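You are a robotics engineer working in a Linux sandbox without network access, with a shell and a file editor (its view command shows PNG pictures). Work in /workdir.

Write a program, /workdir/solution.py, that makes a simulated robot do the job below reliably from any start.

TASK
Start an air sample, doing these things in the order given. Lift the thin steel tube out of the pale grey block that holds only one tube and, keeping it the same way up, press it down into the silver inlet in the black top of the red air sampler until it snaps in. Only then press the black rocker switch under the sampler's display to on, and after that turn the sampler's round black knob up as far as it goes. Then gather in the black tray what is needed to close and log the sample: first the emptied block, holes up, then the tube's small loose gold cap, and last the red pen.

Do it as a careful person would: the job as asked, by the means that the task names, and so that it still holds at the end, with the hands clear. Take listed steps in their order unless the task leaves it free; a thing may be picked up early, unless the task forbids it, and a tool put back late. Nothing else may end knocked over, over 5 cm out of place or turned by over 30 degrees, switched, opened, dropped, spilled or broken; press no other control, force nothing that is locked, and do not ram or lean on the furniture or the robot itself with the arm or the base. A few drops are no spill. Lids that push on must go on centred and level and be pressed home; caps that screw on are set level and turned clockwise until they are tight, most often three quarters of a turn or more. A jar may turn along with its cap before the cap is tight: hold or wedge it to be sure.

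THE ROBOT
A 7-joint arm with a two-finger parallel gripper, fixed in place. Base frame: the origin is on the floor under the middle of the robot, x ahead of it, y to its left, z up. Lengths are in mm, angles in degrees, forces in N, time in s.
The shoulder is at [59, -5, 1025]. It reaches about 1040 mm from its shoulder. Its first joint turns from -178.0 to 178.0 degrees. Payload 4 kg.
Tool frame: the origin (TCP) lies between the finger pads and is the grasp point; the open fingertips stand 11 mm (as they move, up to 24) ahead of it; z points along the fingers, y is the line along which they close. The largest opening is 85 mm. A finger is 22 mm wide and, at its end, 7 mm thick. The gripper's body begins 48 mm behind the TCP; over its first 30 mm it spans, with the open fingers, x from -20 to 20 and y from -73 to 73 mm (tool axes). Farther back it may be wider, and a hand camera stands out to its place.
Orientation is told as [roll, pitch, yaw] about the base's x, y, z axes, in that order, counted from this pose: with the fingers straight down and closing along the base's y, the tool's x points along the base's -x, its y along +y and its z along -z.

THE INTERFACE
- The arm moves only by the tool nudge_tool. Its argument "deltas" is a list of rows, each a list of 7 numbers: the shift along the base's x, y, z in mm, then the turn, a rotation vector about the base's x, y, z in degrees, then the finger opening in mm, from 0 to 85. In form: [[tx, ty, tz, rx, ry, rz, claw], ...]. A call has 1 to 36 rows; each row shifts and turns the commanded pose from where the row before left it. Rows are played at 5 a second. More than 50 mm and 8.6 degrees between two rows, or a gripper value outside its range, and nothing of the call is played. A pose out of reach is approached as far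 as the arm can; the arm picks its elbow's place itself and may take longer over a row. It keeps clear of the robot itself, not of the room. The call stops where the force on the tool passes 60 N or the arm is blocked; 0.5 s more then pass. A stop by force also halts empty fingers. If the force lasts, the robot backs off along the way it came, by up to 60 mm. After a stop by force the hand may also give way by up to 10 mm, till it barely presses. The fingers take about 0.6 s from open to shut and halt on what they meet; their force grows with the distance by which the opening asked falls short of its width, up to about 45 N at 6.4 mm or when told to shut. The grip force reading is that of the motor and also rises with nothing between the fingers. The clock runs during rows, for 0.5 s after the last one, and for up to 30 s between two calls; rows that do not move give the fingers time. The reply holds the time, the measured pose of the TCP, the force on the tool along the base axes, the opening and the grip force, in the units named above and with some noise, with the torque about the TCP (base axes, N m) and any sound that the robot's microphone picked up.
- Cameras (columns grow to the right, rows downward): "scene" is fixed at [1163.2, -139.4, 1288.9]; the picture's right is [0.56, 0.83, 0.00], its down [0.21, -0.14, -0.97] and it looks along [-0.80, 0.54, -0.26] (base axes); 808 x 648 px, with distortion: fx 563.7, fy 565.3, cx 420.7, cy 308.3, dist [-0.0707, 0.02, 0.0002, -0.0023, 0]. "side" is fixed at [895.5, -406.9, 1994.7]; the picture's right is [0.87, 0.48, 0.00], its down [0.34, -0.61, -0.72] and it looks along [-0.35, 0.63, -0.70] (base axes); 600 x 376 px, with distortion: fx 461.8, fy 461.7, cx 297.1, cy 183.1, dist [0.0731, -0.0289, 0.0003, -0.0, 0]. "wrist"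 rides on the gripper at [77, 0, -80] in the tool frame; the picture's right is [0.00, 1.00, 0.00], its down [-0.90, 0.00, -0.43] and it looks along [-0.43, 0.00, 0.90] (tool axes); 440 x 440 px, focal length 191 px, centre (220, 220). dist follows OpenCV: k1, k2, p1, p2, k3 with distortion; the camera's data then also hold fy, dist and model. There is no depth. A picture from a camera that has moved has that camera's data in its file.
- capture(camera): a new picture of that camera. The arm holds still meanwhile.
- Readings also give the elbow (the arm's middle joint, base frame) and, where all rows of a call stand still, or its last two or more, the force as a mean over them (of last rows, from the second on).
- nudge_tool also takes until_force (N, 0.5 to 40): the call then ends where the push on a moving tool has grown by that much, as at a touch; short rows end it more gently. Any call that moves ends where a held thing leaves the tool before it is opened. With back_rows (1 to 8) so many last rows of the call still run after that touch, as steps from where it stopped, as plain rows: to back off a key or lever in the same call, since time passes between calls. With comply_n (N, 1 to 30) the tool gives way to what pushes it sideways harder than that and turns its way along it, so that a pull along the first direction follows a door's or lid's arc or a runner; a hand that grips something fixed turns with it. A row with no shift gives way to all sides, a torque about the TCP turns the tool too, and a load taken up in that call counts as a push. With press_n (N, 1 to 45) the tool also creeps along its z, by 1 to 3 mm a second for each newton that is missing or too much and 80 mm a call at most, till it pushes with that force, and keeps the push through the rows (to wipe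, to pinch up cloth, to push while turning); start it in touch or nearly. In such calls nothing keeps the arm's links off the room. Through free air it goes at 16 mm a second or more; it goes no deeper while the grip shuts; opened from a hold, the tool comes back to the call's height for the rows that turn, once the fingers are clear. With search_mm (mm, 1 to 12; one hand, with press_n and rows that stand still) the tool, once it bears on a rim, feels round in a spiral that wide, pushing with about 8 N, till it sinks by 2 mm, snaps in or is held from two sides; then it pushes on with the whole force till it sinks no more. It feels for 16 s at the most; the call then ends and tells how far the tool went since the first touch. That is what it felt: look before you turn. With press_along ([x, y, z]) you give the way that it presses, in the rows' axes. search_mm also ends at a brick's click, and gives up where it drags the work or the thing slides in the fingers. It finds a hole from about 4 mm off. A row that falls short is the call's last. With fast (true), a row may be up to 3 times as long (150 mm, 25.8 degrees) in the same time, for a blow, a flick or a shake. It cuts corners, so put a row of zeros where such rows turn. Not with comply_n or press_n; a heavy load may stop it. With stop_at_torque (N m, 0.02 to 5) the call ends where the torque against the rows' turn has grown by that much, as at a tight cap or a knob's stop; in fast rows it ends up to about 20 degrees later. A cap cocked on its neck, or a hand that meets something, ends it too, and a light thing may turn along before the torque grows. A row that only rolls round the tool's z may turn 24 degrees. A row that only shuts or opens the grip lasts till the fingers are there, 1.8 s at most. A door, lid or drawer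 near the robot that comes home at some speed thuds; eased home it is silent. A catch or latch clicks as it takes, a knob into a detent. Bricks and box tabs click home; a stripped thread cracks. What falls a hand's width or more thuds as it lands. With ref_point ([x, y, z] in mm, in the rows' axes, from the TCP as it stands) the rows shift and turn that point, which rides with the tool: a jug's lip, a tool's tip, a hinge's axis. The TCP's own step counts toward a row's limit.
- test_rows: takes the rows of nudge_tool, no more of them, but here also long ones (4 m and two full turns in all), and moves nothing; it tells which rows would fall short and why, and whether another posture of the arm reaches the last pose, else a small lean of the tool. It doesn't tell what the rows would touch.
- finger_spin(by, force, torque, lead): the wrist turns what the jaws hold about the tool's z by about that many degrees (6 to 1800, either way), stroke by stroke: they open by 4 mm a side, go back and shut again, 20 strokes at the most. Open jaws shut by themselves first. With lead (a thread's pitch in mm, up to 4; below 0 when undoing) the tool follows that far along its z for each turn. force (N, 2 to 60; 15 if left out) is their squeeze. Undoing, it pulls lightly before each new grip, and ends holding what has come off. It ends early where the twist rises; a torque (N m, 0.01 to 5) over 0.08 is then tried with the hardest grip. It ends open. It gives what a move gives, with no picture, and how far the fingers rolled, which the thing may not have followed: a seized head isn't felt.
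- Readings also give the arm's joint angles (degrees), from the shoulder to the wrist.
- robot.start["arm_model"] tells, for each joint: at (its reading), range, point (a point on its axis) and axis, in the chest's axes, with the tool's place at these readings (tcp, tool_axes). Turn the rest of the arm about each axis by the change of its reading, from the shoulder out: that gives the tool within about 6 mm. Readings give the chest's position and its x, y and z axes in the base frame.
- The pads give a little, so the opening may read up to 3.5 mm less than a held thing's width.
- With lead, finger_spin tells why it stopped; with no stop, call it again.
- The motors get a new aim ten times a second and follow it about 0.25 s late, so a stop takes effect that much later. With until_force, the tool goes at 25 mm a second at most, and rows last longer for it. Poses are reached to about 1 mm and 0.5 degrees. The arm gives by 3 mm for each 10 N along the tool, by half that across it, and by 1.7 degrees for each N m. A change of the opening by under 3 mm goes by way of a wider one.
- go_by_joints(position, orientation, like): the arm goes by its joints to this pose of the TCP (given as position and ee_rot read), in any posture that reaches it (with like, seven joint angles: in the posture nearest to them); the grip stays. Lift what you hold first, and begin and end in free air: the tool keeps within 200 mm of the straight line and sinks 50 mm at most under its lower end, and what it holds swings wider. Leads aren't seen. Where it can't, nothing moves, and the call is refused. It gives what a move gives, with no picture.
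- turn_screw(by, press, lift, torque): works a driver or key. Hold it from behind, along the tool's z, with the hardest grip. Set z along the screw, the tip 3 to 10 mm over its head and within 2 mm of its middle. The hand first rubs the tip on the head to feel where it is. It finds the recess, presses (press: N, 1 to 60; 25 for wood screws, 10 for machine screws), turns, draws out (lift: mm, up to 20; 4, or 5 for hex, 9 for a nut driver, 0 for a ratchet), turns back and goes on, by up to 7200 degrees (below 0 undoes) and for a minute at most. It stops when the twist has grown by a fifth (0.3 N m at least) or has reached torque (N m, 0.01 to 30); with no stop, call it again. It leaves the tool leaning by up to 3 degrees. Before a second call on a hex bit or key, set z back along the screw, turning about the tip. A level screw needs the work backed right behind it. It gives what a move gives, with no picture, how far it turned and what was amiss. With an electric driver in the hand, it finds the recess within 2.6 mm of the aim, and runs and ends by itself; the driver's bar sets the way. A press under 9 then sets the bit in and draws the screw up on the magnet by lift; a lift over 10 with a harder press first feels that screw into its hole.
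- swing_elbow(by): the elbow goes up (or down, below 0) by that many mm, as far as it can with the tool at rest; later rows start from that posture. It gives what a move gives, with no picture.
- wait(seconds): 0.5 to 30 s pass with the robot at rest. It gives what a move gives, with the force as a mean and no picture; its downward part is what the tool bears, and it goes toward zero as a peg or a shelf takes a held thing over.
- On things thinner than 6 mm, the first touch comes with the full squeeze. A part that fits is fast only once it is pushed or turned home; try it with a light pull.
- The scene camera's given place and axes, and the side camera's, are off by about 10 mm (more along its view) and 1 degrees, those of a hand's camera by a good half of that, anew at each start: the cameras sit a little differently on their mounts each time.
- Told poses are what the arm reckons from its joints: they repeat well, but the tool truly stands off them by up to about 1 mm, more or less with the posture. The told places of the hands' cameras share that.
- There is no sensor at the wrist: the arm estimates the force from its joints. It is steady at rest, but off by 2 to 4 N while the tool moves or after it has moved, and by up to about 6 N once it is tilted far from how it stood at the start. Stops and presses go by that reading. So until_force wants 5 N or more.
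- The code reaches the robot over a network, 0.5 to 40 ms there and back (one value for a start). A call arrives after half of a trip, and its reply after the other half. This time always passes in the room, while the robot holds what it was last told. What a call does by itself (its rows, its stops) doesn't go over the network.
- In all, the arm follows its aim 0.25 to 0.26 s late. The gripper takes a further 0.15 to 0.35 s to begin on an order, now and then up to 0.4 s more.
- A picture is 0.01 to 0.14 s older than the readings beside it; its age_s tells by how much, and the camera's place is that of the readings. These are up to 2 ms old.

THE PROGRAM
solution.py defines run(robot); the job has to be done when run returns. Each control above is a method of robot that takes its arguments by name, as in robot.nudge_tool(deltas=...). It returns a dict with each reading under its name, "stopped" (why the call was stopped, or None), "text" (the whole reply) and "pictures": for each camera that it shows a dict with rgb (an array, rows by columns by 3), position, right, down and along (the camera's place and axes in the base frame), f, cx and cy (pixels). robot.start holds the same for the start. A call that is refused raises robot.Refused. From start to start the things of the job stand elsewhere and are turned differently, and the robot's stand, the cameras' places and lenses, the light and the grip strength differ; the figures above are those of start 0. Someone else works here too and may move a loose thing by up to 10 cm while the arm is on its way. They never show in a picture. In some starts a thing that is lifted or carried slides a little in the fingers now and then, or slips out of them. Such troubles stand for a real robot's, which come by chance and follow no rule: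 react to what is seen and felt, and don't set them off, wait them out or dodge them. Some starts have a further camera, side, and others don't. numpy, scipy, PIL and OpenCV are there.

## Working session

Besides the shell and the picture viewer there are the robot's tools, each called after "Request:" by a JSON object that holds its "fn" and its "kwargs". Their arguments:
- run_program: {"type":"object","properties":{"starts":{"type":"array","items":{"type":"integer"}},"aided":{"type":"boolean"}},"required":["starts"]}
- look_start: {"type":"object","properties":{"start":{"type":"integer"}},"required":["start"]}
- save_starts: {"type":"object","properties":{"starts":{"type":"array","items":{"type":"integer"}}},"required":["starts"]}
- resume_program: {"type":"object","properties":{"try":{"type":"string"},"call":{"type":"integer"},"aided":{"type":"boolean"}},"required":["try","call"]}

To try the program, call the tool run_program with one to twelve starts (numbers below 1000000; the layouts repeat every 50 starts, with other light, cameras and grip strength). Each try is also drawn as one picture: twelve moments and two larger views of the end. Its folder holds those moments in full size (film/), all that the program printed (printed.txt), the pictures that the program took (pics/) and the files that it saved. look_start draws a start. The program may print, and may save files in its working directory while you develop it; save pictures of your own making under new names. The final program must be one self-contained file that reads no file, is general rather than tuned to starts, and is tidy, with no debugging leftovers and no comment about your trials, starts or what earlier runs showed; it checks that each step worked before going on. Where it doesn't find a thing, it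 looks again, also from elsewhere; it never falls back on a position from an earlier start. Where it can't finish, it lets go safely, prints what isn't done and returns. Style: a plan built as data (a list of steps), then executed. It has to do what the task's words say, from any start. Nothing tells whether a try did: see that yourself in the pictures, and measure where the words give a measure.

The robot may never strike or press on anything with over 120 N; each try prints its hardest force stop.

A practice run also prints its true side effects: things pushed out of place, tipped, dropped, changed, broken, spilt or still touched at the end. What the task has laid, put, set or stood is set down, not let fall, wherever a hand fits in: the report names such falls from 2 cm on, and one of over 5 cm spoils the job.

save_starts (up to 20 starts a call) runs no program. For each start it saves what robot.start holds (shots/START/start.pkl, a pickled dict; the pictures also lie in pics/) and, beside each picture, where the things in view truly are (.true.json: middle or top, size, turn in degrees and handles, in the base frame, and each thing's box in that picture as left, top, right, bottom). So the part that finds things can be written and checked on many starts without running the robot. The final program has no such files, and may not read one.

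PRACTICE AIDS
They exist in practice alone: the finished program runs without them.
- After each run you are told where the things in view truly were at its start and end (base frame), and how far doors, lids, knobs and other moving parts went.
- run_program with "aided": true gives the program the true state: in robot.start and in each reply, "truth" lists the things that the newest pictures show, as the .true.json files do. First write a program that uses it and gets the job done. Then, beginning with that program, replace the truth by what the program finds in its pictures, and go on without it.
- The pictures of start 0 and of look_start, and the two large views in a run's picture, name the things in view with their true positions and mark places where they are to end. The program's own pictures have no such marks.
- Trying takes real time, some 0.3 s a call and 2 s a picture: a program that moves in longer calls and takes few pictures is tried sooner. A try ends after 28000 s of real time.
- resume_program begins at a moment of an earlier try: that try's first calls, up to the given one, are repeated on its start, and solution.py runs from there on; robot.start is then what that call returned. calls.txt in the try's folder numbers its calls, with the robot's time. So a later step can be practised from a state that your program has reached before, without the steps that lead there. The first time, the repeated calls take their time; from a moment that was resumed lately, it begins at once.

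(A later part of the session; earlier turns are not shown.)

Request:
{"fn": "run_program", "kwargs": {"starts": [9,22,24,28,30,33], "aided": true}}

```text
start 9: the program ran to its end; ended at 882 s after 559 calls; force stops 0; side effects: none; picture: runs/028_start9/film.png
truly, at the start (base frame, mm): air sampler middle [355.0, 573.0, 1025.0], turned -81.0 degrees; sampler switch middle [257.0, 609.0, 1026.0], turned to -11.0 degrees (shut -11.0, open 11.0); flow knob middle [268.0, 519.0, 1026.0], turned to -0.0 degrees (shut 0.0, open 180.0); tube block middle [99.0, 682.0, 867.0], turned -76.0 degrees; black tray top [455.0, 173.0, 854.0], turned -26.0 degrees; tube cap middle [191.0, 445.0, 858.0], turned -45.0 degrees; pen middle [200.0, 342.0, 857.0], turned -110.0 degrees; black tray middle [455.0, 173.0, 877.0], turned -26.0 degrees
truly, at the end (base frame, mm): air sampler middle [355.0, 573.0, 1025.0], turned -81.0 degrees; sampler switch middle [257.0, 608.0, 1027.0], turned to 11.0 degrees (shut -11.0, open 11.0); flow knob middle [268.0, 519.0, 1026.0], turned to 180.0 degrees (shut 0.0, open 180.0); tube block middle [441.0, 145.0, 871.0], turned -26.0 degrees; black tray top [453.0, 169.0, 854.0], turned -27.0 degrees; tube cap middle [539.0, 133.0, 862.0], turned 7.0 degrees; pen middle [471.0, 206.0, 862.0], turned 154.0 degrees
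truly, parts that move: sampler switch turns from -11 (shut) to 11 (open) degrees: -11 at the start, -11 to 11 on the way, 11 at the end; flow knob turns from 0 (shut) to 180 (open) degrees: -0 at the start, -0 to 180 on the way, 180 at the end; sample drawer slides from 0 (shut) to 360 (open) mm: 0 at the start, 0 to 0 on the way, 0 at the end; record drawer slides from 0 (shut) to 360 (open) mm: 0 at the start, 0 to 0 on the way, 0 at the end; safety drawer slides from 0 (shut) to 360 (open) mm: 0 at the start, 0 to 0 on the way, 0 at the end; lab balance tare button slides from 0 (shut) to 2 (open) mm: -0 at the start, -0 to -0 on the way, -0 at the end; lab balance side door slides from 0 (shut) to 108 (open) mm: 0 at the start, 0 to 0 on the way, 0 at the end
press the tube into the inlet: DROPPED ON PURPOSE
press the tube into the inlet: the way is no longer open
put the block in the tray: DROPPED ON PURPOSE
put the cap in the tray: DROPPED ON PURPOSE
put the cap in the tray: not found: cap
put the cap in the tray: not found: cap
put the cap in the tray: not found: cap
put the pen in the tray: DROPPED ON PURPOSE
The job is done.

start 22: the program ran to its end; ended at 599 s after 338 calls; force stops 0; side effects: none; picture: runs/028_start22/film.png
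truly, at the start (base frame, mm): air sampler middle [410.0, 641.0, 1025.0], turned 39.0 degrees; sampler switch middle [428.0, 538.0, 1026.0], turned to -11.0 degrees (shut -11.0, open 11.0); flow knob middle [500.0, 593.0, 1026.0], turned to -0.0 degrees (shut 0.0, open 180.0); tube block middle [113.0, 682.0, 867.0], turned 92.0 degrees; black tray top [614.0, 132.0, 854.0], turned 140.0 degrees; tube cap middle [262.0, 516.0, 858.0], turned -45.0 degrees; pen middle [303.0, 375.0, 857.0], turned -109.0 degrees; black tray middle [614.0, 132.0, 877.0], turned 140.0 degrees
truly, at the end (base frame, mm): air sampler middle [410.0, 640.0, 1025.0], turned 39.0 degrees; sampler switch middle [429.0, 538.0, 1027.0], turned to 11.0 degrees (shut -11.0, open 11.0); flow knob middle [500.0, 592.0, 1026.0], turned to 180.0 degrees (shut 0.0, open 180.0); tube block middle [571.0, 168.0, 871.0], turned 50.0 degrees; black tray top [615.0, 131.0, 854.0], turned 140.0 degrees; tube cap middle [683.0, 70.0, 862.0], turned -72.0 degrees; pen middle [624.0, 122.0, 860.0], turned -130.0 degrees
truly, parts that move: sampler switch turns from -11 (shut) to 11 (open) degrees: -11 at the start, -11 to 11 on the way, 11 at the end; flow knob turns from 0 (shut) to 180 (open) degrees: -0 at the start, -0 to 180 on the way, 180 at the end; lab balance tare button slides from 0 (shut) to 2 (open) mm: -0 at the start, -0 to -0 on the way, -0 at the end; lab balance side door slides from 0 (shut) to 108 (open) mm: 0 at the start, 0 to 0 on the way, 0 at the end
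press the tube into the inlet: DROPPED ON PURPOSE
put the block in the tray: DROPPED ON PURPOSE
put the block in the tray: stopped in row 22: the held thing left the tool; the commanded pose is now the measured one
put the cap in the tray: DROPPED ON PURPOSE
put the pen in the tray: DROPPED ON PURPOSE
The job is done.

start 24: the program ran to its end; ended at 844 s after 456 calls; force stops 0; side effects: none; picture: runs/028_start24/film.png
truly, at the start (base frame, mm): air sampler middle [380.0, 742.0, 1025.0], turned 47.0 degrees; sampler switch middle [414.0, 643.0, 1026.0], turned to -11.0 degrees (shut -11.0, open 11.0); flow knob middle [477.0, 707.0, 1026.0], turned to -0.0 degrees (shut 0.0, open 180.0); tube block middle [211.0, 688.0, 867.0], turned 151.0 degrees; black tray top [635.0, 181.0, 854.0], turned 37.0 degrees; tube cap middle [226.0, 552.0, 858.0], turned -45.0 degrees; pen middle [294.0, 423.0, 857.0], turned -162.0 degrees; black tray middle [635.0, 181.0, 877.0], turned 37.0 degrees
truly, at the end (base frame, mm): air sampler middle [382.0, 741.0, 1025.0], turned 47.0 degrees; sampler switch middle [415.0, 642.0, 1027.0], turned to 11.0 degrees (shut -11.0, open 11.0); flow knob middle [478.0, 706.0, 1026.0], turned to 180.0 degrees (shut 0.0, open 180.0); tube block middle [589.0, 146.0, 871.0], turned 127.0 degrees; black tray top [635.0, 181.0, 854.0], turned 37.0 degrees; tube cap middle [669.0, 206.0, 862.0], turned 37.0 degrees; pen middle [480.0, 280.0, 858.0], turned 169.0 degrees; black tray middle [635.0, 181.0, 877.0], turned 37.0 degrees; petri dish middle [587.0, 460.0, 859.0], turned -45.0 degrees; safety drawer middle [592.0, 246.0, 719.0], slid to 0.0 (shut 0.0, open 360.0); lab balance tare button middle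 [842.0, 376.0, 913.0], slid to -0.0 (shut 0.0, open 2.0); ink pad middle [672.0, 629.0, 860.0], turned -45.0 degrees; beaker of silica gel middle [898.0, 205.0, 899.0], turned -45.0 degrees; balance pan middle [885.0, 503.0, 945.0], turned -45.0 degrees; record drawer middle [281.0, 557.0, 719.0], slid to 0.0 (shut 0.0, open 360.0)
truly, parts that move: sampler switch turns from -11 (shut) to 11 (open) degrees: -11 at the start, -11 to 11 on the way, 11 at the end; flow knob turns from 0 (shut) to 180 (open) degrees: -0 at the start, -0 to 180 on the way, 180 at the end; record drawer slides from 0 (shut) to 360 (open) mm: 0 at the start, 0 to 0 on the way, 0 at the end; sample drawer slides from 0 (shut) to 360 (open) mm: 0 at the start, 0 to 0 on the way, 0 at the end; safety drawer slides from 0 (shut) to 360 (open) mm: 0 at the start, 0 to 0 on the way, 0 at the end; lab balance tare button slides from 0 (shut) to 2 (open) mm: -0 at the start, -0 to -0 on the way, -0 at the end; lab balance side door slides from 0 (shut) to 108 (open) mm: 0 at the start, 0 to 0 on the way, 0 at the end
press the tube into the inlet: DROPPED ON PURPOSE
put the block in the tray: DROPPED ON PURPOSE
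put the cap in the tray: DROPPED ON PURPOSE
put the pen in the tray: DROPPED ON PURPOSE
put the pen in the tray: the pen is not where it was
put the pen in the tray: the pen is not where it was
put the pen in the tray: the pen is not where it was
put the pen in the tray: the pen is not where it was
put the pen in the tray: the pen is not where it was
put the pen in the tray: the pen is not where it was
put the pen in the tray: the pen is not where it was
Not done: put the pen in the tray; take the hand clear

start 28: the program ran to its end; ended at 628 s after 364 calls; force stops 0; side effects: none; picture: runs/028_start28/film.png
truly, at the start (base frame, mm): air sampler middle [655.0, 181.0, 1025.0], turned 18.0 degrees; sampler switch middle [636.0, 78.0, 1026.0], turned to -11.0 degrees (shut -11.0, open 11.0); flow knob middle [722.0, 103.0, 1026.0], turned to -0.0 degrees (shut 0.0, open 180.0); tube block middle [520.0, 494.0, 867.0], turned 104.0 degrees; black tray top [498.0, -255.0, 854.0], turned 84.0 degrees; tube cap middle [500.0, 180.0, 858.0], turned -90.0 degrees; pen middle [447.0, 74.0, 857.0], turned -146.0 degrees; black tray middle [498.0, -255.0, 877.0], turned 84.0 degrees; petri dish middle [690.0, -140.0, 859.0], turned -90.0 degrees
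truly, at the end (base frame, mm): air sampler middle [656.0, 180.0, 1025.0], turned 18.0 degrees; sampler switch middle [636.0, 78.0, 1027.0], turned to 11.0 degrees (shut -11.0, open 11.0); flow knob middle [723.0, 103.0, 1026.0], turned to 180.0 degrees (shut 0.0, open 180.0); tube block middle [467.0, -252.0, 871.0], turned 85.0 degrees; black tray top [498.0, -255.0, 854.0], turned 84.0 degrees; tube cap middle [509.0, -161.0, 862.0], turned 174.0 degrees; pen middle [537.0, -257.0, 861.0], turned 85.0 degrees; sorbent tube middle [660.0, 166.0, 1246.0], turned 76.0 degrees
truly, parts that move: sampler switch turns from -11 (shut) to 11 (open) degrees: -11 at the start, -11 to 11 on the way, 11 at the end; flow knob turns from 0 (shut) to 180 (open) degrees: -0 at the start, -0 to 180 on the way, 180 at the end; lab balance tare button slides from 0 (shut) to 2 (open) mm: -0 at the start, -0 to -0 on the way, -0 at the end; record drawer slides from 0 (shut) to 360 (open) mm: 0 at the start, 0 to 0 on the way, 0 at the end; lab balance side door slides from 0 (shut) to 108 (open) mm: 0 at the start, 0 to 0 on the way, 0 at the end
press the tube into the inlet: DROPPED ON PURPOSE
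turn the knob up: the way is no longer open
put the block in the tray: DROPPED ON PURPOSE
put the cap in the tray: DROPPED ON PURPOSE
put the pen in the tray: the pen is not where it was
put the pen in the tray: DROPPED ON PURPOSE
The job is done.

start 30: the program ran to its end; ended at 1379 s after 815 calls; force stops 0; side effects: sorbent tube tipped; sampler knob was not taken as far as it goes; picture: runs/028_start30/film.png
truly, at the start (base frame, mm): air sampler middle [666.0, 166.0, 1025.0], turned 27.0 degrees; sampler switch middle [664.0, 62.0, 1026.0], turned to -11.0 degrees (shut -11.0, open 11.0); flow knob middle [745.0, 100.0, 1026.0], turned to -0.0 degrees (shut 0.0, open 180.0); tube block middle [529.0, 566.0, 867.0], turned 63.0 degrees; black tray top [456.0, -176.0, 854.0], turned 80.0 degrees; tube cap middle [500.0, 230.0, 858.0], turned -90.0 degrees; pen middle [447.0, 122.0, 857.0], turned 178.0 degrees; black tray middle [456.0, -176.0, 877.0], turned 80.0 degrees; petri dish middle [690.0, -90.0, 859.0], turned -90.0 degrees
truly, at the end (base frame, mm): air sampler middle [666.0, 166.0, 1025.0], turned 27.0 degrees; sampler switch middle [664.0, 62.0, 1026.0], turned to -11.0 degrees (shut -11.0, open 11.0); flow knob middle [745.0, 100.0, 1026.0], turned to 0.0 degrees (shut 0.0, open 180.0); tube block middle [529.0, 565.0, 867.0], turned 63.0 degrees; black tray top [456.0, -176.0, 854.0], turned 80.0 degrees; tube cap middle [500.0, 230.0, 858.0], turned -90.0 degrees; pen middle [447.0, 122.0, 857.0], turned 178.0 degrees; sorbent tube middle [531.0, 563.0, 885.0], turned 150.0 degrees; sampling probe middle [760.0, 754.0, 869.0], turned -90.0 degrees; probe line middle [842.0, 586.0, 857.0]
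truly, parts that move: sampler switch turns from -11 (shut) to 11 (open) degrees: -11 at the start, -11 to -11 on the way, -11 at the end; flow knob turns from 0 (shut) to 180 (open) degrees: -0 at the start, -0 to -0 on the way, 0 at the end; record drawer slides from 0 (shut) to 360 (open) mm: 0 at the start, 0 to 0 on the way, 0 at the end; right toolbox latch turns from 0 (shut) to 100 (open) degrees: -0 at the start, -0 to -0 on the way, -0 at the end
press the tube into the inlet: DROPPED ON PURPOSE
press the tube into the inlet: the tube did not snap in
press the tube into the inlet: the fingers halted at 0 mm, not at 6
press the tube into the inlet: the fingers halted at 0 mm, not at 6
press the tube into the inlet: the fingers halted at 0 mm, not at 6
press the tube into the inlet: the fingers halted at 0 mm, not at 6
press the tube into the inlet: no way to the lying tube is open to the arm
press the tube into the inlet: the fingers halted at 0 mm, not at 6
Not done: press the tube into the inlet; press the switch to on; turn the knob up; turn the sampler back as it stood; put the block in the tray; put the cap in the tray; put the pen in the tray; take the hand clear

start 33: the program ran to its end; ended at 905 s after 536 calls; force stops 0; side effects: none; picture: runs/028_start33/film.png
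truly, at the start (base frame, mm): air sampler middle [377.0, 609.0, 1025.0], turned 79.0 degrees; sampler switch middle [458.0, 543.0, 1026.0], turned to -11.0 degrees (shut -11.0, open 11.0); flow knob middle [477.0, 631.0, 1026.0], turned to -0.0 degrees (shut 0.0, open 180.0); tube block middle [37.0, 699.0, 867.0], turned 61.0 degrees; black tray top [479.0, 167.0, 854.0], turned 123.0 degrees; tube cap middle [226.0, 481.0, 858.0], turned -45.0 degrees; pen middle [262.0, 375.0, 857.0], turned 162.0 degrees; black tray middle [479.0, 167.0, 877.0], turned 123.0 degrees
truly, at the end (base frame, mm): air sampler middle [384.0, 608.0, 1025.0], turned 79.0 degrees; sampler switch middle [464.0, 541.0, 1027.0], turned to 11.0 degrees (shut -11.0, open 11.0); flow knob middle [484.0, 629.0, 1026.0], turned to 180.0 degrees (shut 0.0, open 180.0); tube block middle [449.0, 213.0, 871.0], turned 32.0 degrees; black tray top [480.0, 164.0, 854.0], turned 123.0 degrees; pen middle [488.0, 152.0, 862.0], turned -147.0 degrees
truly, parts that move: sampler switch turns from -11 (shut) to 11 (open) degrees: -11 at the start, -11 to 11 on the way, 11 at the end; flow knob turns from 0 (shut) to 180 (open) degrees: -0 at the start, -0 to 180 on the way, 180 at the end; right toolbox latch turns from 0 (shut) to 100 (open) degrees: -0 at the start, -0 to -0 on the way, -0 at the end; lab balance side door slides from 0 (shut) to 108 (open) mm: 0 at the start, 0 to 0 on the way, 0 at the end; lab balance tare button slides from 0 (shut) to 2 (open) mm: -0 at the start, -0 to -0 on the way, -0 at the end
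press the tube into the inlet: DROPPED ON PURPOSE
put the block in the tray: DROPPED ON PURPOSE
put the cap in the tray: the way is no longer open
put the cap in the tray: DROPPED ON PURPOSE
put the pen in the tray: the pen is not where it was
put the pen in the tray: DROPPED ON PURPOSE
The job is done.
```

```bash
cd /workdir; ls; wc -l parts/*; cat build.sh; ls dev; ls -d runs/* 2>/dev/null | tail -20
```

```text
build.sh
dev
parts
pics
runs
shots
solution.py
start0
   21 parts/00_head.py
  123 parts/10_geo.py
  165 parts/20_cam.py
  214 parts/30_find.py
  136 parts/40_room.py
  195 parts/50_arm.py
  260 parts/60_ways.py
  446 parts/70_job.py
 1560 total
#!/bin/bash
cd /workdir; cat parts/[0-9]*.py > solution.py
[ "$1" = final ] || cat dev/devtail.py >> solution.py
python -m pyflakes solution.py 2>/dev/null; python -c "import ast;ast.parse(open('solution.py').read())"; wc -l solution.py
a.png
b.png
ba.py
base.py
c.png
crop.py
devtail.py
e1.py
e10.py
e11.py
e12.py
e13.py
e14.py
e2.py
e3.py
e4.py
e5.py
e6.py
e7.py
e8.py
e9.py
ed.py
f2.png
f3.png
kin.py
lay.py
lib.py
m0.npy
m1.npy
m7.pkl
mk.sh
mock.py
mont.py
multi.py
parts_v24
r.py
reach.py
s0.pkl
showlog.py
summ.py
t.py
t10.py
t11.py
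t12.py
t13.py
t14.py
t15.py
t16.py
t17.py
t18.py
t19.py
t2.py
t20.py
t21.py
t22.py
t23.pkl
t23.py
t24.py
t25.py
t26.py
t27.py
t28.py
t29.py
t3.py
t30.py
t4.py
t5.py
t6.py
t7.py
t8.py
t9.py
tr.sh
vis0.py
x1.py
x2.py
x3.py
runs/026_start1
runs/026_start11
runs/026_start12
runs/026_start18
runs/026_start19
runs/026_start2
runs/026_start20
runs/026_start8
runs/027_start11
runs/027_start12
runs/027_start18
runs/027_start19
runs/027_start20
runs/027_start8
runs/028_start22
runs/028_start24
runs/028_start28
runs/028_start30
runs/028_start33
runs/028_start9
```

```bash
cd /workdir; cat parts/00_head.py parts/10_geo.py parts/20_cam.py parts/30_find.py
```

```text
"""Start an air sample, then gather the block, the cap and the pen in the tray.

Lengths are in mm, angles in degrees, forces in N. A pose of a thing is (x, y, z, yaw) in the base frame.
Everything is found with the wrist camera, whose mount is calibrated at the beginning of the job.
"""
import functools
import itertools
import re
from collections import namedtuple

import cv2
import numpy as np
from scipy.ndimage import map_coordinates
from scipy.optimize import least_squares
from scipy.spatial.transform import Rotation


class Trouble(Exception):
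    """A step did not go as it should."""


# ---------------------------------------------------------------- geometry

X, Y, Z = np.eye(3)
FINGERS_DOWN = np.diag([-1.0, 1.0, -1.0])


class Tool(namedtuple("Tool", "at axes")):
    """A pose of the tool, or a stack of them: the TCP and the tool's axes as columns."""

    def shifted(self, by):
        return Tool(self.at + by, self.axes)

    def backed(self, distance):
        return self.shifted(-distance * self.axes[..., 2])

    def turned(self, axis, angle, about):
        rotation = turn(axis, angle)
        return Tool(about + rotation @ (self.at - about), rotation @ self.axes)

    def placed(self, pose):
        """From the frame of a thing that stands at a pose to the base frame."""
        return Tool(place(self.at, pose), turn(Z, pose[3]) @ self.axes)

    def within(self, pose):
        """From the base frame to that of a thing."""
        return Tool(local(self.at, pose), turn(Z, -pose[3]) @ self.axes)

    def carries(self, points):
        return self.at[..., None, :] + points @ np.swapaxes(self.axes, -1, -2)


def unit(v):
    v = np.asarray(v, float)
    return v / np.linalg.norm(v, axis=-1, keepdims=True)


def flat(v):
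    return np.asarray(v, float) * [1, 1, 0]


def at_height(p, z):
    return np.array([p[0], p[1], z], float)


def wrap(angle, period=360):
    return (angle + period / 2) % period - period / 2


def heading(angle):
    return np.array([np.cos(np.radians(angle)), np.sin(np.radians(angle)), 0.0])


def bearing(v):
    return np.degrees(np.arctan2(v[1], v[0]))


def turn(axis, angle):
    """Rotation matrix, or a stack of them, about an axis."""
    return Rotation.from_rotvec(np.multiply.outer(angle, axis), degrees=True).as_matrix()


def aim(azimuth, tilt):
    """Tool axes with the fingers tilted from straight down toward an azimuth, camera on that side."""
    return turn(Z, azimuth) @ turn(Y, 180 - tilt) @ turn(Z, 180)


def place(points, pose):
    """Points of a thing that stands at pose = (x, y, z, yaw), in the base frame."""
    return np.asarray(points, float) @ turn(Z, pose[3]).T + pose[:3]


def local(points, pose):
    return (points - pose[:3]) @ turn(Z, pose[3])


def twist(start, end):
    """The rotation vector that takes one set of axes to another."""
    return Rotation.from_matrix(end @ np.swapaxes(start, -1, -2)).as_rotvec(degrees=True)


def glide(poses, step, angle):
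    """The stack of tool poses along straight lines through the given ones, at most step and angle apart."""
    points, axes = [poses[0].at[None]], [poses[0].axes[None]]
    for start, end in zip(poses, poses[1:]):
        shift, spin = end.at - start.at, twist(start.axes, end.axes)
        count = int(max(np.linalg.norm(shift) / step, np.linalg.norm(spin) / angle)) + 1
        shares = np.arange(1, count + 1) / count
        points.append(start.at + np.outer(shares, shift))
        axes.append(turn(spin, shares) @ start.axes)
    return Tool(np.vstack(points), np.vstack(axes))


def fingertip(opening):
    """How far the fingertips stand ahead of the TCP."""
    return np.sqrt(57.15 ** 2 - (opening / 2 - 5.7) ** 2) - 32.85


def outline(corners, spacing, margin=0.12):
    """Samples along a flat convex polygon: rows of (point, direction along it, direction inward)."""
    corners = np.asarray(corners, float)
    rows = []
    for a, b in zip(corners, np.roll(corners, -1, 0)):
        along, inward = unit(b - a), corners.mean(0) - a
        inward = unit(inward - along * (inward @ along))
        count = max(2, round(np.linalg.norm(b - a) / spacing))
        rows += [(a + (b - a) * share, along, inward) for share in np.linspace(margin, 1 - margin, count)]
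    return np.array(rows)


def rectangle(half_x, half_y, z, x=0.0):
    return [[x - half_x, -half_y, z], [x + half_x, -half_y, z], [x + half_x, half_y, z], [x - half_x, half_y, z]]


def hexagon(across_flats, z):
    return [heading(angle) * across_flats / np.sqrt(3) + Z * z for angle in range(0, 360, 60)]


def placed_edges(edges, pose):
    moved = edges @ turn(Z, pose[3]).T
    moved[:, 0] += pose[:3]
    return moved


# ---------------------------------------------------------------- the hand and its camera

CAMERA_AT = np.array([77.0, 0.0, -80.0])
CAMERA_AXES = turn(Y, -25.5) @ turn(Z, 90)


def finger_parts(opening):
    """Convex pieces that hold the fingers and their links, each as the corners of its two faces in the tool frame."""
    tip, inner = fingertip(opening), opening / 2
    knuckle = (62 + opening / 12, -64 - opening / 4)
    profiles = [(11, [(inner, tip), (inner + 7.5, tip), (inner + 14, tip - 32), (inner + 14, tip - 38), (inner, tip - 38)]),
                (15, [(inner, tip - 38), (inner + 14, tip - 38), (inner + 30, tip - 46), knuckle, (42, -100), (20, -100)]),
                (20, [(inner, tip - 52), (inner + 15, tip - 52), (24, -85), (5, -85)])]
    return [np.array([[[x, side * y, z] for y, z in profile] for x in (-half, half)]) for half, profile in profiles for side in (-1, 1)]


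def corners_of(box):
    return np.array(list(itertools.product(*np.transpose(box))), float)


def sample(image, pixels):
    return map_coordinates(image, [pixels[..., 1] - 0.5, pixels[..., 0] - 0.5], order=1, mode="nearest")


class View:
    """A picture of the wrist camera, with the camera's place corrected by the mount's error."""

    def __init__(self, picture, opening, mount):
        self.colour = cv2.GaussianBlur(picture["rgb"].astype(np.float32), (0, 0), 0.7)
        self.grey = self.colour.mean(2)
        red, green, blue = np.moveaxis(self.colour, 2, 0)
        self.redness = red - np.maximum(green, blue)
        self.goldness = np.minimum(red, green) - blue
        self.focal, self.centre = picture["f"], np.array([picture["cx"], picture["cy"]])
        told = np.column_stack([picture["right"], picture["down"], picture["along"]])
        self.told_eye, self.told_axes = np.array(picture["position"], float), Rotation.from_matrix(told).as_matrix()
        self.tool_axes = self.told_axes @ CAMERA_AXES.T
        self.tcp = self.told_eye - self.tool_axes @ CAMERA_AT
        self.opening = opening
        self.remount(mount)
        self.mask_hand()

    def remount(self, mount):
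        self.eye = self.told_eye + self.told_axes @ mount[:3]
        self.axes = self.told_axes @ Rotation.from_rotvec(mount[3:6], degrees=True).as_matrix()

    def from_tool(self, points):
        return points @ self.tool_axes.T + self.tcp

    def project(self, points):
        seen = (points - self.eye) @ self.axes
        return seen[..., :2] / np.maximum(seen[..., 2:], 1.0) * self.focal + self.centre

    def rays(self, pixels):
        plane = (np.asarray(pixels, float) - self.centre) / self.focal
        return unit(np.concatenate([plane, np.ones_like(plane[..., :1])], -1)) @ self.axes.T

    def on_level(self, pixels, z):
        rays = self.rays(pixels)
        return self.eye + rays * (z - self.eye[2]) / np.minimum(rays[..., 2:], -1e-3)

    def mask_hand(self):
        """Mark the pixels that the hand does not hide as free."""
        hidden = np.zeros(self.grey.shape, np.uint8)
        for points in [*finger_parts(self.opening), corners_of([[-30, -45, -110], [24, 45, -50]])]:
            pixels = self.project(self.from_tool(points.reshape(-1, 3)))
            cv2.fillConvexPoly(hidden, cv2.convexHull(np.clip(pixels, -5000, 5000).astype(np.int32)), 1)
        hidden[[0, -1]] = hidden[:, [0, -1]] = 1
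        self.free = 1 - cv2.dilate(hidden, np.ones((3, 3), np.uint8)).astype(np.float32)

    def shows(self, pixels):
        return sample(self.free, pixels) > 0.99

    def across(self, edges):
        """Pixels of edge samples, and the directions in the picture from their dark to their bright side."""
        pixels = self.project(edges[..., 0, :])
        along = self.project(edges[..., 0, :] + 0.2 * edges[..., 1, :]) - pixels
        normal = along[..., ::-1] * [1, -1] / (np.linalg.norm(along, axis=-1, keepdims=True) + 1e-9)
        bright = self.project(edges[..., 0, :] + 0.2 * edges[..., 2, :]) - pixels
        return pixels, normal * np.sign(np.sum(bright * normal, -1, keepdims=True))

    def trace(self, image, edges, reach):
        """The steepest rise of the image within reach pixels of each edge sample: place, direction, height."""
        pixels, normal = self.across(edges)
        offsets = np.arange(-reach - 1, reach + 1.01, 0.25)
        profile = sample(image, pixels[:, None] + offsets[:, None] * normal[:, None])
        rise = profile[:, 4:] - profile[:, :-4]
        best = np.argmax(rise[:, 2:-2], 1) + 2
        before, peak, after = np.take_along_axis(rise, best[:, None] + [-2, 0, 2], 1).T
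        shift = offsets[2:-2][best] + 0.5 * np.clip(0.5 * (before - after) / np.minimum(before - 2 * peak + after, -1e-6), -1, 1)
        return pixels + shift[:, None] * normal, normal, peak


def pad_edges(opening):
    """Edges of the pale strips on the sides of the finger pads, in the tool frame."""
    near, far, tip = opening / 2 + 1.42, opening / 2 + 6.61, fingertip(opening) - 3.08
    strip = np.array([[11, near, tip], [11, far, tip], [11, far, tip - 33.93], [11, near, tip - 33.93]])
    return np.vstack([outline(strip * [1, side, 1], 3, margin=0.25) for side in (-1, 1)])


def pads_seen(view):
    edges = pad_edges(view.opening) @ view.tool_axes.T
    edges[:, 0] += view.tcp
    return edges


def shared_features(views):
    """Pairs of views with the pixels of the features that both show."""
    sift = cv2.SIFT_create(1500, contrastThreshold=0.01, enable_precise_upscale=True)
    found = []
    for view in views:
        mask = cv2.erode(view.free.astype(np.uint8), np.ones((13, 13), np.uint8))
        points, looks = sift.detectAndCompute((255 * (view.grey / 255) ** 0.6).astype(np.uint8), mask)
        if len(points) > 20:
            found.append((view, np.array([point.pt for point in points]) + 0.5, looks))
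    for (a, pixels_a, looks_a), (b, pixels_b, looks_b) in itertools.combinations(found, 2):
        pairs = [(best.queryIdx, best.trainIdx) for best, second in cv2.BFMatcher().knnMatch(looks_a, looks_b, k=2)
                 if best.distance < 0.75 * second.distance]
        if len(pairs) >= 8 and np.linalg.norm(a.eye - b.eye) > 30:
            first, second = np.transpose(pairs)
            yield a, b, pixels_a[first], pixels_b[second]


def ray_gap(a, b, pixels_a, pixels_b):
    """By how many pixels the two rays to each shared feature miss each other."""
    base, rays_a, rays_b = unit(b.eye - a.eye), a.rays(pixels_a), b.rays(pixels_b)
    plane_a, plane_b = np.cross(base, rays_a), np.cross(base, rays_b)
    return a.focal * np.sum(plane_a * rays_b, 1) / np.sqrt(np.sum(plane_a ** 2 + plane_b ** 2, 1))


def calibrate(views):
    """The mount's error (shift and turn in camera axes), from the pads and from features seen twice."""
    def remount(mount):
        for view in views:
            view.remount(mount)

    steps = np.arange(-18.0, 18.1)
    shifts = np.array(list(itertools.product(steps, steps, steps)))
    remount(np.zeros(6))
    edges = pads_seen(views[0])
    normal = views[0].across(edges)[1]
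    down, right = np.gradient(cv2.GaussianBlur(np.mean([np.log(view.grey + 10) for view in views], 0), (0, 0), 1.0))
    column, row = np.moveaxis(views[0].project(edges[:, 0] - (shifts @ views[0].told_axes.T)[:, None]).astype(int), -1, 0)
    rise = right[row, column] * normal[:, 0] + down[row, column] * normal[:, 1]
    mount = np.r_[shifts[np.argmax(np.clip(rise, -0.05, 0.12).mean(1))], 0, 0, 0]
    remount(mount)
    for view in views:
        view.mask_hand()
    features = list(shared_features(views))
    for reach, slack in ((2.5, 8), (1.5, 2), (1.5, 1)):
        remount(mount)
        pads = [(view, pads_seen(view), *view.trace(view.grey, pads_seen(view), reach)) for view in views]
        fits = [np.abs(ray_gap(*pair)) < slack for pair in features]

        def errors(guess):
            remount(guess)
            return np.concatenate(
                [np.sum((view.project(edges[:, 0]) - pixels) * normal, 1)[peak > 2] for view, edges, pixels, normal, peak in pads]
                + [ray_gap(*pair)[fit] for pair, fit in zip(features, fits)] + [guess[3:] * 0.3])

        mount = least_squares(errors, mount, loss="cauchy", f_scale=slack / 4).x
    remount(mount)
    return mount


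# ---------------------------------------------------------------- the things, and finding them

BENCH = 852.0
SAMPLER_HALF, SAMPLER_HEIGHT = np.array([99.2, 69.7]), 340.0
INLET = np.array([0.0, 0.0, 346.0])
DISPLAY = np.array([0.0, -70.3, 234.0])
ROCKER = np.array([-50.0, -69.7, 174.0])
KNOB = np.array([40.5, -69.7, 174.0])
FACE = turn(X, 90)
KNOB_WIDTH, KNOB_HEIGHT, KNOB_TRAVEL = 34.0, 17.3, 180.0
HOLES = np.array([-42.0, 0.0, 42.0])
TRAY_HALF, TRAY_FLOOR = (127.5, 92.7), 4.0
TUBE_LENGTH, TUBE_WIDTH, NUT_WIDTH = 95.0, 6.0, 16.5
TUBE_FOOT = np.array([HOLES[0], 0.0, 6.0])

# edges: rows of (point, along, toward the bright side, side from which it shows) in the thing's frame;
# channel and contrast: the picture in which they show, and how strongly; share: how many of them have to match;
# cell, step and period: the grid of places and turns that is scanned.
Shape = namedtuple("Shape", "edges channel contrast share cell step period")


def edges_of(corners, spacing, margin=0.12, bright=1, seen_from=0, lean=0.0):
    """Edges of a level polygon, bright inside (1) or outside (-1), seen from within (-1), without (1) or above (0)."""
    point, along, inward = np.moveaxis(outline(corners, spacing, margin), 1, 0)
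    return np.stack([point, along, bright * (inward + lean * Z), -seen_from * inward + (seen_from == 0) * Z], 1)


def silhouette(half_y, height):
    """The far upper and the near lower edges of the block."""
    return np.vstack([edges_of(rectangle(65, half_y, height), 14, seen_from=-1), edges_of(rectangle(65, half_y, 0), 28, seen_from=1)])


def red_band():
    """The lower and the upper edges of the sampler's red case."""
    return np.vstack([edges_of(rectangle(*SAMPLER_HALF, z), 20, 0.18, bright, 1, 3.0) for z, bright in ((127.5, 1), (291.7, -1))])


HOLE_EDGES = np.vstack([edges_of(rectangle(6.3, 6.3, 30, x), 9, 0.35, -1) for x in HOLES])
DISPLAY_EDGES = edges_of(rectangle(64.5, 20.5, 0), 8, bright=-1) @ FACE.T + np.outer([1, 0, 0, 0], DISPLAY)
TRAY_EDGES = np.vstack([edges_of(rectangle(*TRAY_HALF, 50), 25, 0.2, -1, -1), edges_of(rectangle(126.5, 91.5, 0), 25, 0.2, -1, 1)])
SHAPES = {
    "sampler": Shape(red_band(), "redness", 0.7, 0.65, 8, 7.5, 180),
    "face": Shape(np.vstack([red_band(), DISPLAY_EDGES]), "redness", 0.7, 0.65, 4, 7.5, 360),
    "inlet": Shape(edges_of(hexagon(NUT_WIDTH, INLET[2]), 5, 0.3), "grey", 0.6, 0.78, 2, 15, 60),
    "block": Shape(np.vstack([silhouette(21, 30), HOLE_EDGES]), "grey", 0.5, 0.8, 4, 6, 180),
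    "tipped block": Shape(silhouette(15, 42), "grey", 0.5, 0.8, 4, 6, 180),
    "upturned block": Shape(silhouette(21, 30), "grey", 0.5, 0.85, 4, 6, 180),
    "cap": Shape(edges_of(hexagon(12, 12), 5, 0.3), "goldness", 0.35, 0.74, 3, 30, 60),
    "glaring cap": Shape(edges_of(hexagon(12, 12), 5, 0.3), "grey", 0.8, 0.74, 2, 15, 60),
    "pen": Shape(edges_of(rectangle(40.9, 4.9, 6), 9, 0.2), "redness", 0.4, 0.79, 3, 6, 180),
    "standing tube": Shape(edges_of(hexagon(11, 9), 5, 0.3), "goldness", 0.25, 0.65, 3, 30, 60),
    "lying tube": Shape(edges_of(rectangle(TUBE_LENGTH / 2, 2.2, 5), 9, 0.2), "grey", 0.4, 0.75, 3, 4, 180),
    "tray": Shape(TRAY_EDGES, "grey", 0.4, 0.73, 8, 6, 180),
}


def scan(views, shape, centre, span, count):
    """The poses within span of a centre, and level with it, at which the shape's edges stand out most in the views."""
    half, rim = int(span / shape.cell), int(np.linalg.norm(shape.edges[:, 0, :2], axis=1).max() / shape.cell) + 3
    steps = np.arange(-half - rim, half + rim + 1) * shape.cell
    grid = np.stack(np.meshgrid(steps + centre[0], steps + centre[1], centre[2:3], indexing="ij"), -1)[:, :, 0]
    yaws = np.arange(0, shape.period, shape.step)
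    total, number = np.zeros((2, len(yaws), 2 * half + 1, 2 * half + 1), np.float32)

    def window(level, offset):
        i, j = np.round(offset[:2] / shape.cell).astype(int) + rim
        return level[i:i + 2 * half + 1, j:j + 2 * half + 1]

    for view, z in itertools.product(views, np.unique(shape.edges[:, 0, 2])):
        pixels = view.project(grid + Z * z)
        level, shown = sample(getattr(view, shape.channel), pixels), view.shows(pixels)
        scale = (sample(view.grey, pixels) + 6) * np.float32(shape.contrast / 2)
        to_eye = np.moveaxis(view.eye - window(grid, 0 * Z), -1, 0).astype(np.float32)
        for k, yaw in enumerate(yaws):
            for point, _, bright, facing in shape.edges[shape.edges[:, 0, 2] == z] @ turn(Z, yaw).T:
                light, dark = point + np.outer([1, -1], unit(flat(bright))) * shape.cell
                seen = window(shown, light) & window(shown, dark)
                if facing[2] == 0:
                    seen &= to_eye[0] * np.float32(facing[0]) + to_eye[1] * np.float32(facing[1]) > point @ facing
                rise = (window(level, light) - window(level, dark)) / (window(scale, light) + window(scale, dark))
                total[k] += np.clip(rise, -1, 1) * seen
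                number[k] += seen
    total /= number + 0.3 * len(shape.edges)
    for _ in range(count):
        k, i, j = np.unravel_index(np.argmax(total), total.shape)
        yield np.r_[grid[i + rim, j + rim], yaws[k]]
        total[:, max(i - rim // 2, 0):i + rim // 2 + 1, max(j - rim // 2, 0):j + rim // 2 + 1] = -np.inf


def fit(views, shape, first, level_known=True):
    """Draw a pose onto the edges in the views. Returns it, the share of its edges that match, and their number."""
    free, change = np.array([1, 1, not level_known, 1]), np.zeros(4)
    for reach in (1.3 * shape.cell, 0.6 * shape.cell, 0):
        traced, wanted = [], 0
        for view in views:
            edges = placed_edges(shape.edges, first + free * change)
            per_mm = view.focal / np.linalg.norm(view.eye - edges[:, 0].mean(0))
            pixels, normal, peak = view.trace(getattr(view, shape.channel), edges, max(1.5, round(reach * per_mm)))
            seen = view.shows(pixels) & (np.sum(unit(view.eye - edges[:, 0]) * edges[:, 3], 1) > 0.02)
            found = seen & (peak > 0.15 * shape.contrast * (sample(view.grey, pixels) + 6))
            traced.append((view, shape.edges[found, 0], pixels[found], normal[found] / max(per_mm, 1)))
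            wanted += seen.sum()

        def errors(guess):
            return np.concatenate([np.sum((view.project(place(points, first + free * guess)) - pixels) * normal, 1)
                                   for view, points, pixels, normal in traced] + [guess * [0.02, 0.02, 0.1, 0.01]])

        result = least_squares(errors, change, loss="cauchy", f_scale=0.5 + reach / 8)
        change = result.x
    matched = np.sum(np.abs(result.fun[:-4]) < 1.5)
    return first + free * change, matched / max(wanted, 1), matched


def rod_contrast(views, start, end, radius):
    """How strongly a thin rod between two points stands out from what lies on both sides of it."""
    line, contrasts = np.linspace(start, end, 15), []
    for view in views:
        aside = np.cross(unit(start - view.eye), unit(end - start))
        pixels = view.project(line[:, None] + np.outer([-2.3, 2.3, -0.7, -0.35, 0, 0.35, 0.7], unit(aside) * radius))
        level = np.log(sample(view.grey, pixels[view.shows(pixels).all(1)]) + 6)
        if len(level) > 7 and np.linalg.norm(aside) > 0.25:
            sides, rod = level[:, :2], level[:, 2:]
            contrasts.append(np.median(np.maximum(rod.max(1) - sides.max(1), sides.min(1) - rod.min(1))))
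    return np.mean(contrasts) if contrasts else 0.0


def tube_contrast(views, foot):
    return rod_contrast(views, foot + Z * 30, foot + Z * 92, 3.2)


def nib_evidence(views, pose):
    """Above 0 where the views show the pen's dark grip and bright nib ahead of its red part, below 0 where behind it."""
    return sum(side * rod_contrast(views, *place([[side * start, 0, 5], [side * end, 0, 5]], pose), radius)
               for side in (1, -1) for start, end, radius in ((52, 68, 5), (76, 88, 3.5)))


def display_evidence(views, sampler):
    """Above 0 where the views show a display on the sampler's face, below 0 where they show plain red there."""
    points = place(DISPLAY + np.outer(np.linspace(-50, 50, 11), X), sampler)
    evidence = 0.0
    for view in views:
        pixels = view.project(points)
        red = sample(view.redness, pixels) > 0.4 * (sample(view.grey, pixels) + 6)
        squareness = unit(view.eye - points[5]) @ heading(sampler[3] - 90)
        evidence += max(squareness, 0) * np.sum((1 - 2 * red) * view.shows(pixels))
    return evidence


def gold_evidence(views, point):
    """Above 0 where the views show gold at a point."""
    pixels = [(view, view.project(point[None])) for view in views]
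    return max([(sample(view.goldness, at) / (sample(view.grey, at) + 6))[0] - 0.15 for view, at in pixels if view.shows(at)], default=-1)


def hole_evidence(views, pose, middle, normal):
    """Above 0 where the views show holes in a face of the block, below 0 where they show it plain."""
    points = place(middle + np.outer([*HOLES, *(HOLES + 14), *(HOLES - 14)], X), pose)
    evidence = 0.0
    for view in views:
        pixels, squareness = view.project(points), unit(view.eye - points[1]) @ turn(Z, pose[3]) @ normal
        if squareness > 0.25 and view.shows(pixels).all():
            level = sample(view.grey, pixels) + 6
            evidence += squareness * (0.88 - level[:3].mean() / level[3:].mean())
    return evidence


# For things whose outline is the same when turned round: the evidence that a pose is the right way round.
LANDMARKS = {
    "sampler": display_evidence,
    "block": lambda views, pose: tube_contrast(views, place(TUBE_FOOT, pose)),
    "pen": nib_evidence,
    "standing tube": lambda views, pose: sorted([0, *(tube_contrast([view], pose[:3]) for view in views)])[-2] - 0.1,
    "lying tube": lambda views, pose: gold_evidence(views, place([-41, 0, 7], pose)),
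    "tipped block": lambda views, pose: hole_evidence(views, pose, [0, -15, 21], -Y) - hole_evidence(views, pose, [0, 15, 21], Y),
    "upturned block": lambda views, pose: -hole_evidence(views, pose, [0, 0, 30], Z),
}
BLOCKS = ("block", "tipped block", "upturned block")
STRAY_TUBES = ("lying tube", "standing tube")
# Things as they may lie after a fall; in a wide search they count only where their landmark shows.
FALLEN = (*STRAY_TUBES, *BLOCKS[1:])


def spot(views, name, near, span, tray=None):
    """The pose of a thing that the views show within span of a place, on its level or in the tray, or None."""
    shape, landmark, wide = SHAPES[name], LANDMARKS.get(name), span > 50
    fits, enough = [], len(shape.edges) * (1.2 if wide and name in STRAY_TUBES else 0.35)
    for first in scan(views, shape, near, span, 4 if wide else 1):
        if tray is not None and name != "tray" and first[2] < BENCH + 2 * TRAY_FLOOR:
            first[2] = BENCH + TRAY_FLOOR * np.all(np.abs(local(first[:3], tray)[:2]) < TRAY_HALF)
        fits.append(fit(views, shape, first, level_known=name != "inlet"))
    for pose, share, matched in sorted(fits, key=lambda found: -found[2] * found[1] ** 2):
        if share > shape.share and matched > enough:
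            if landmark:
                pose = max(pose, pose + [0, 0, 0, 180], key=lambda turned: landmark(views, turned))
            if not (wide and name in FALLEN) or landmark(views, pose) > 0.02:
                return pose
    return None


def pointer_angle(view, sampler):
    """How far the white pointer on the knob is turned clockwise from straight up, or None if it does not show."""
    steps = np.arange(-17, 17.1, 0.25)
    spots = np.array([[x, y, KNOB_HEIGHT] for x in steps for y in steps if np.hypot(x, y) < 17])
    pixels = view.project(place(spots @ FACE.T + KNOB, sampler))
    pale = (sample(view.colour.min(2), pixels) - sample(np.maximum(view.redness, 0), pixels)) * view.shows(pixels)
    weights = np.maximum(pale - (pale.max() + np.median(pale)) / 2, 0)
    middle = np.average(spots[:, :2], 0, weights + 1e-9)
    spreads, directions = np.linalg.eigh(np.cov(spots[:, :2].T, aweights=weights + 1e-9))
    along = directions[:, 1] * np.sign(directions[:, 1] @ middle)
    if spreads[1] < 4 * spreads[0] or along @ middle < 3:
        return None
    return wrap(-bearing(along)) + 90
```

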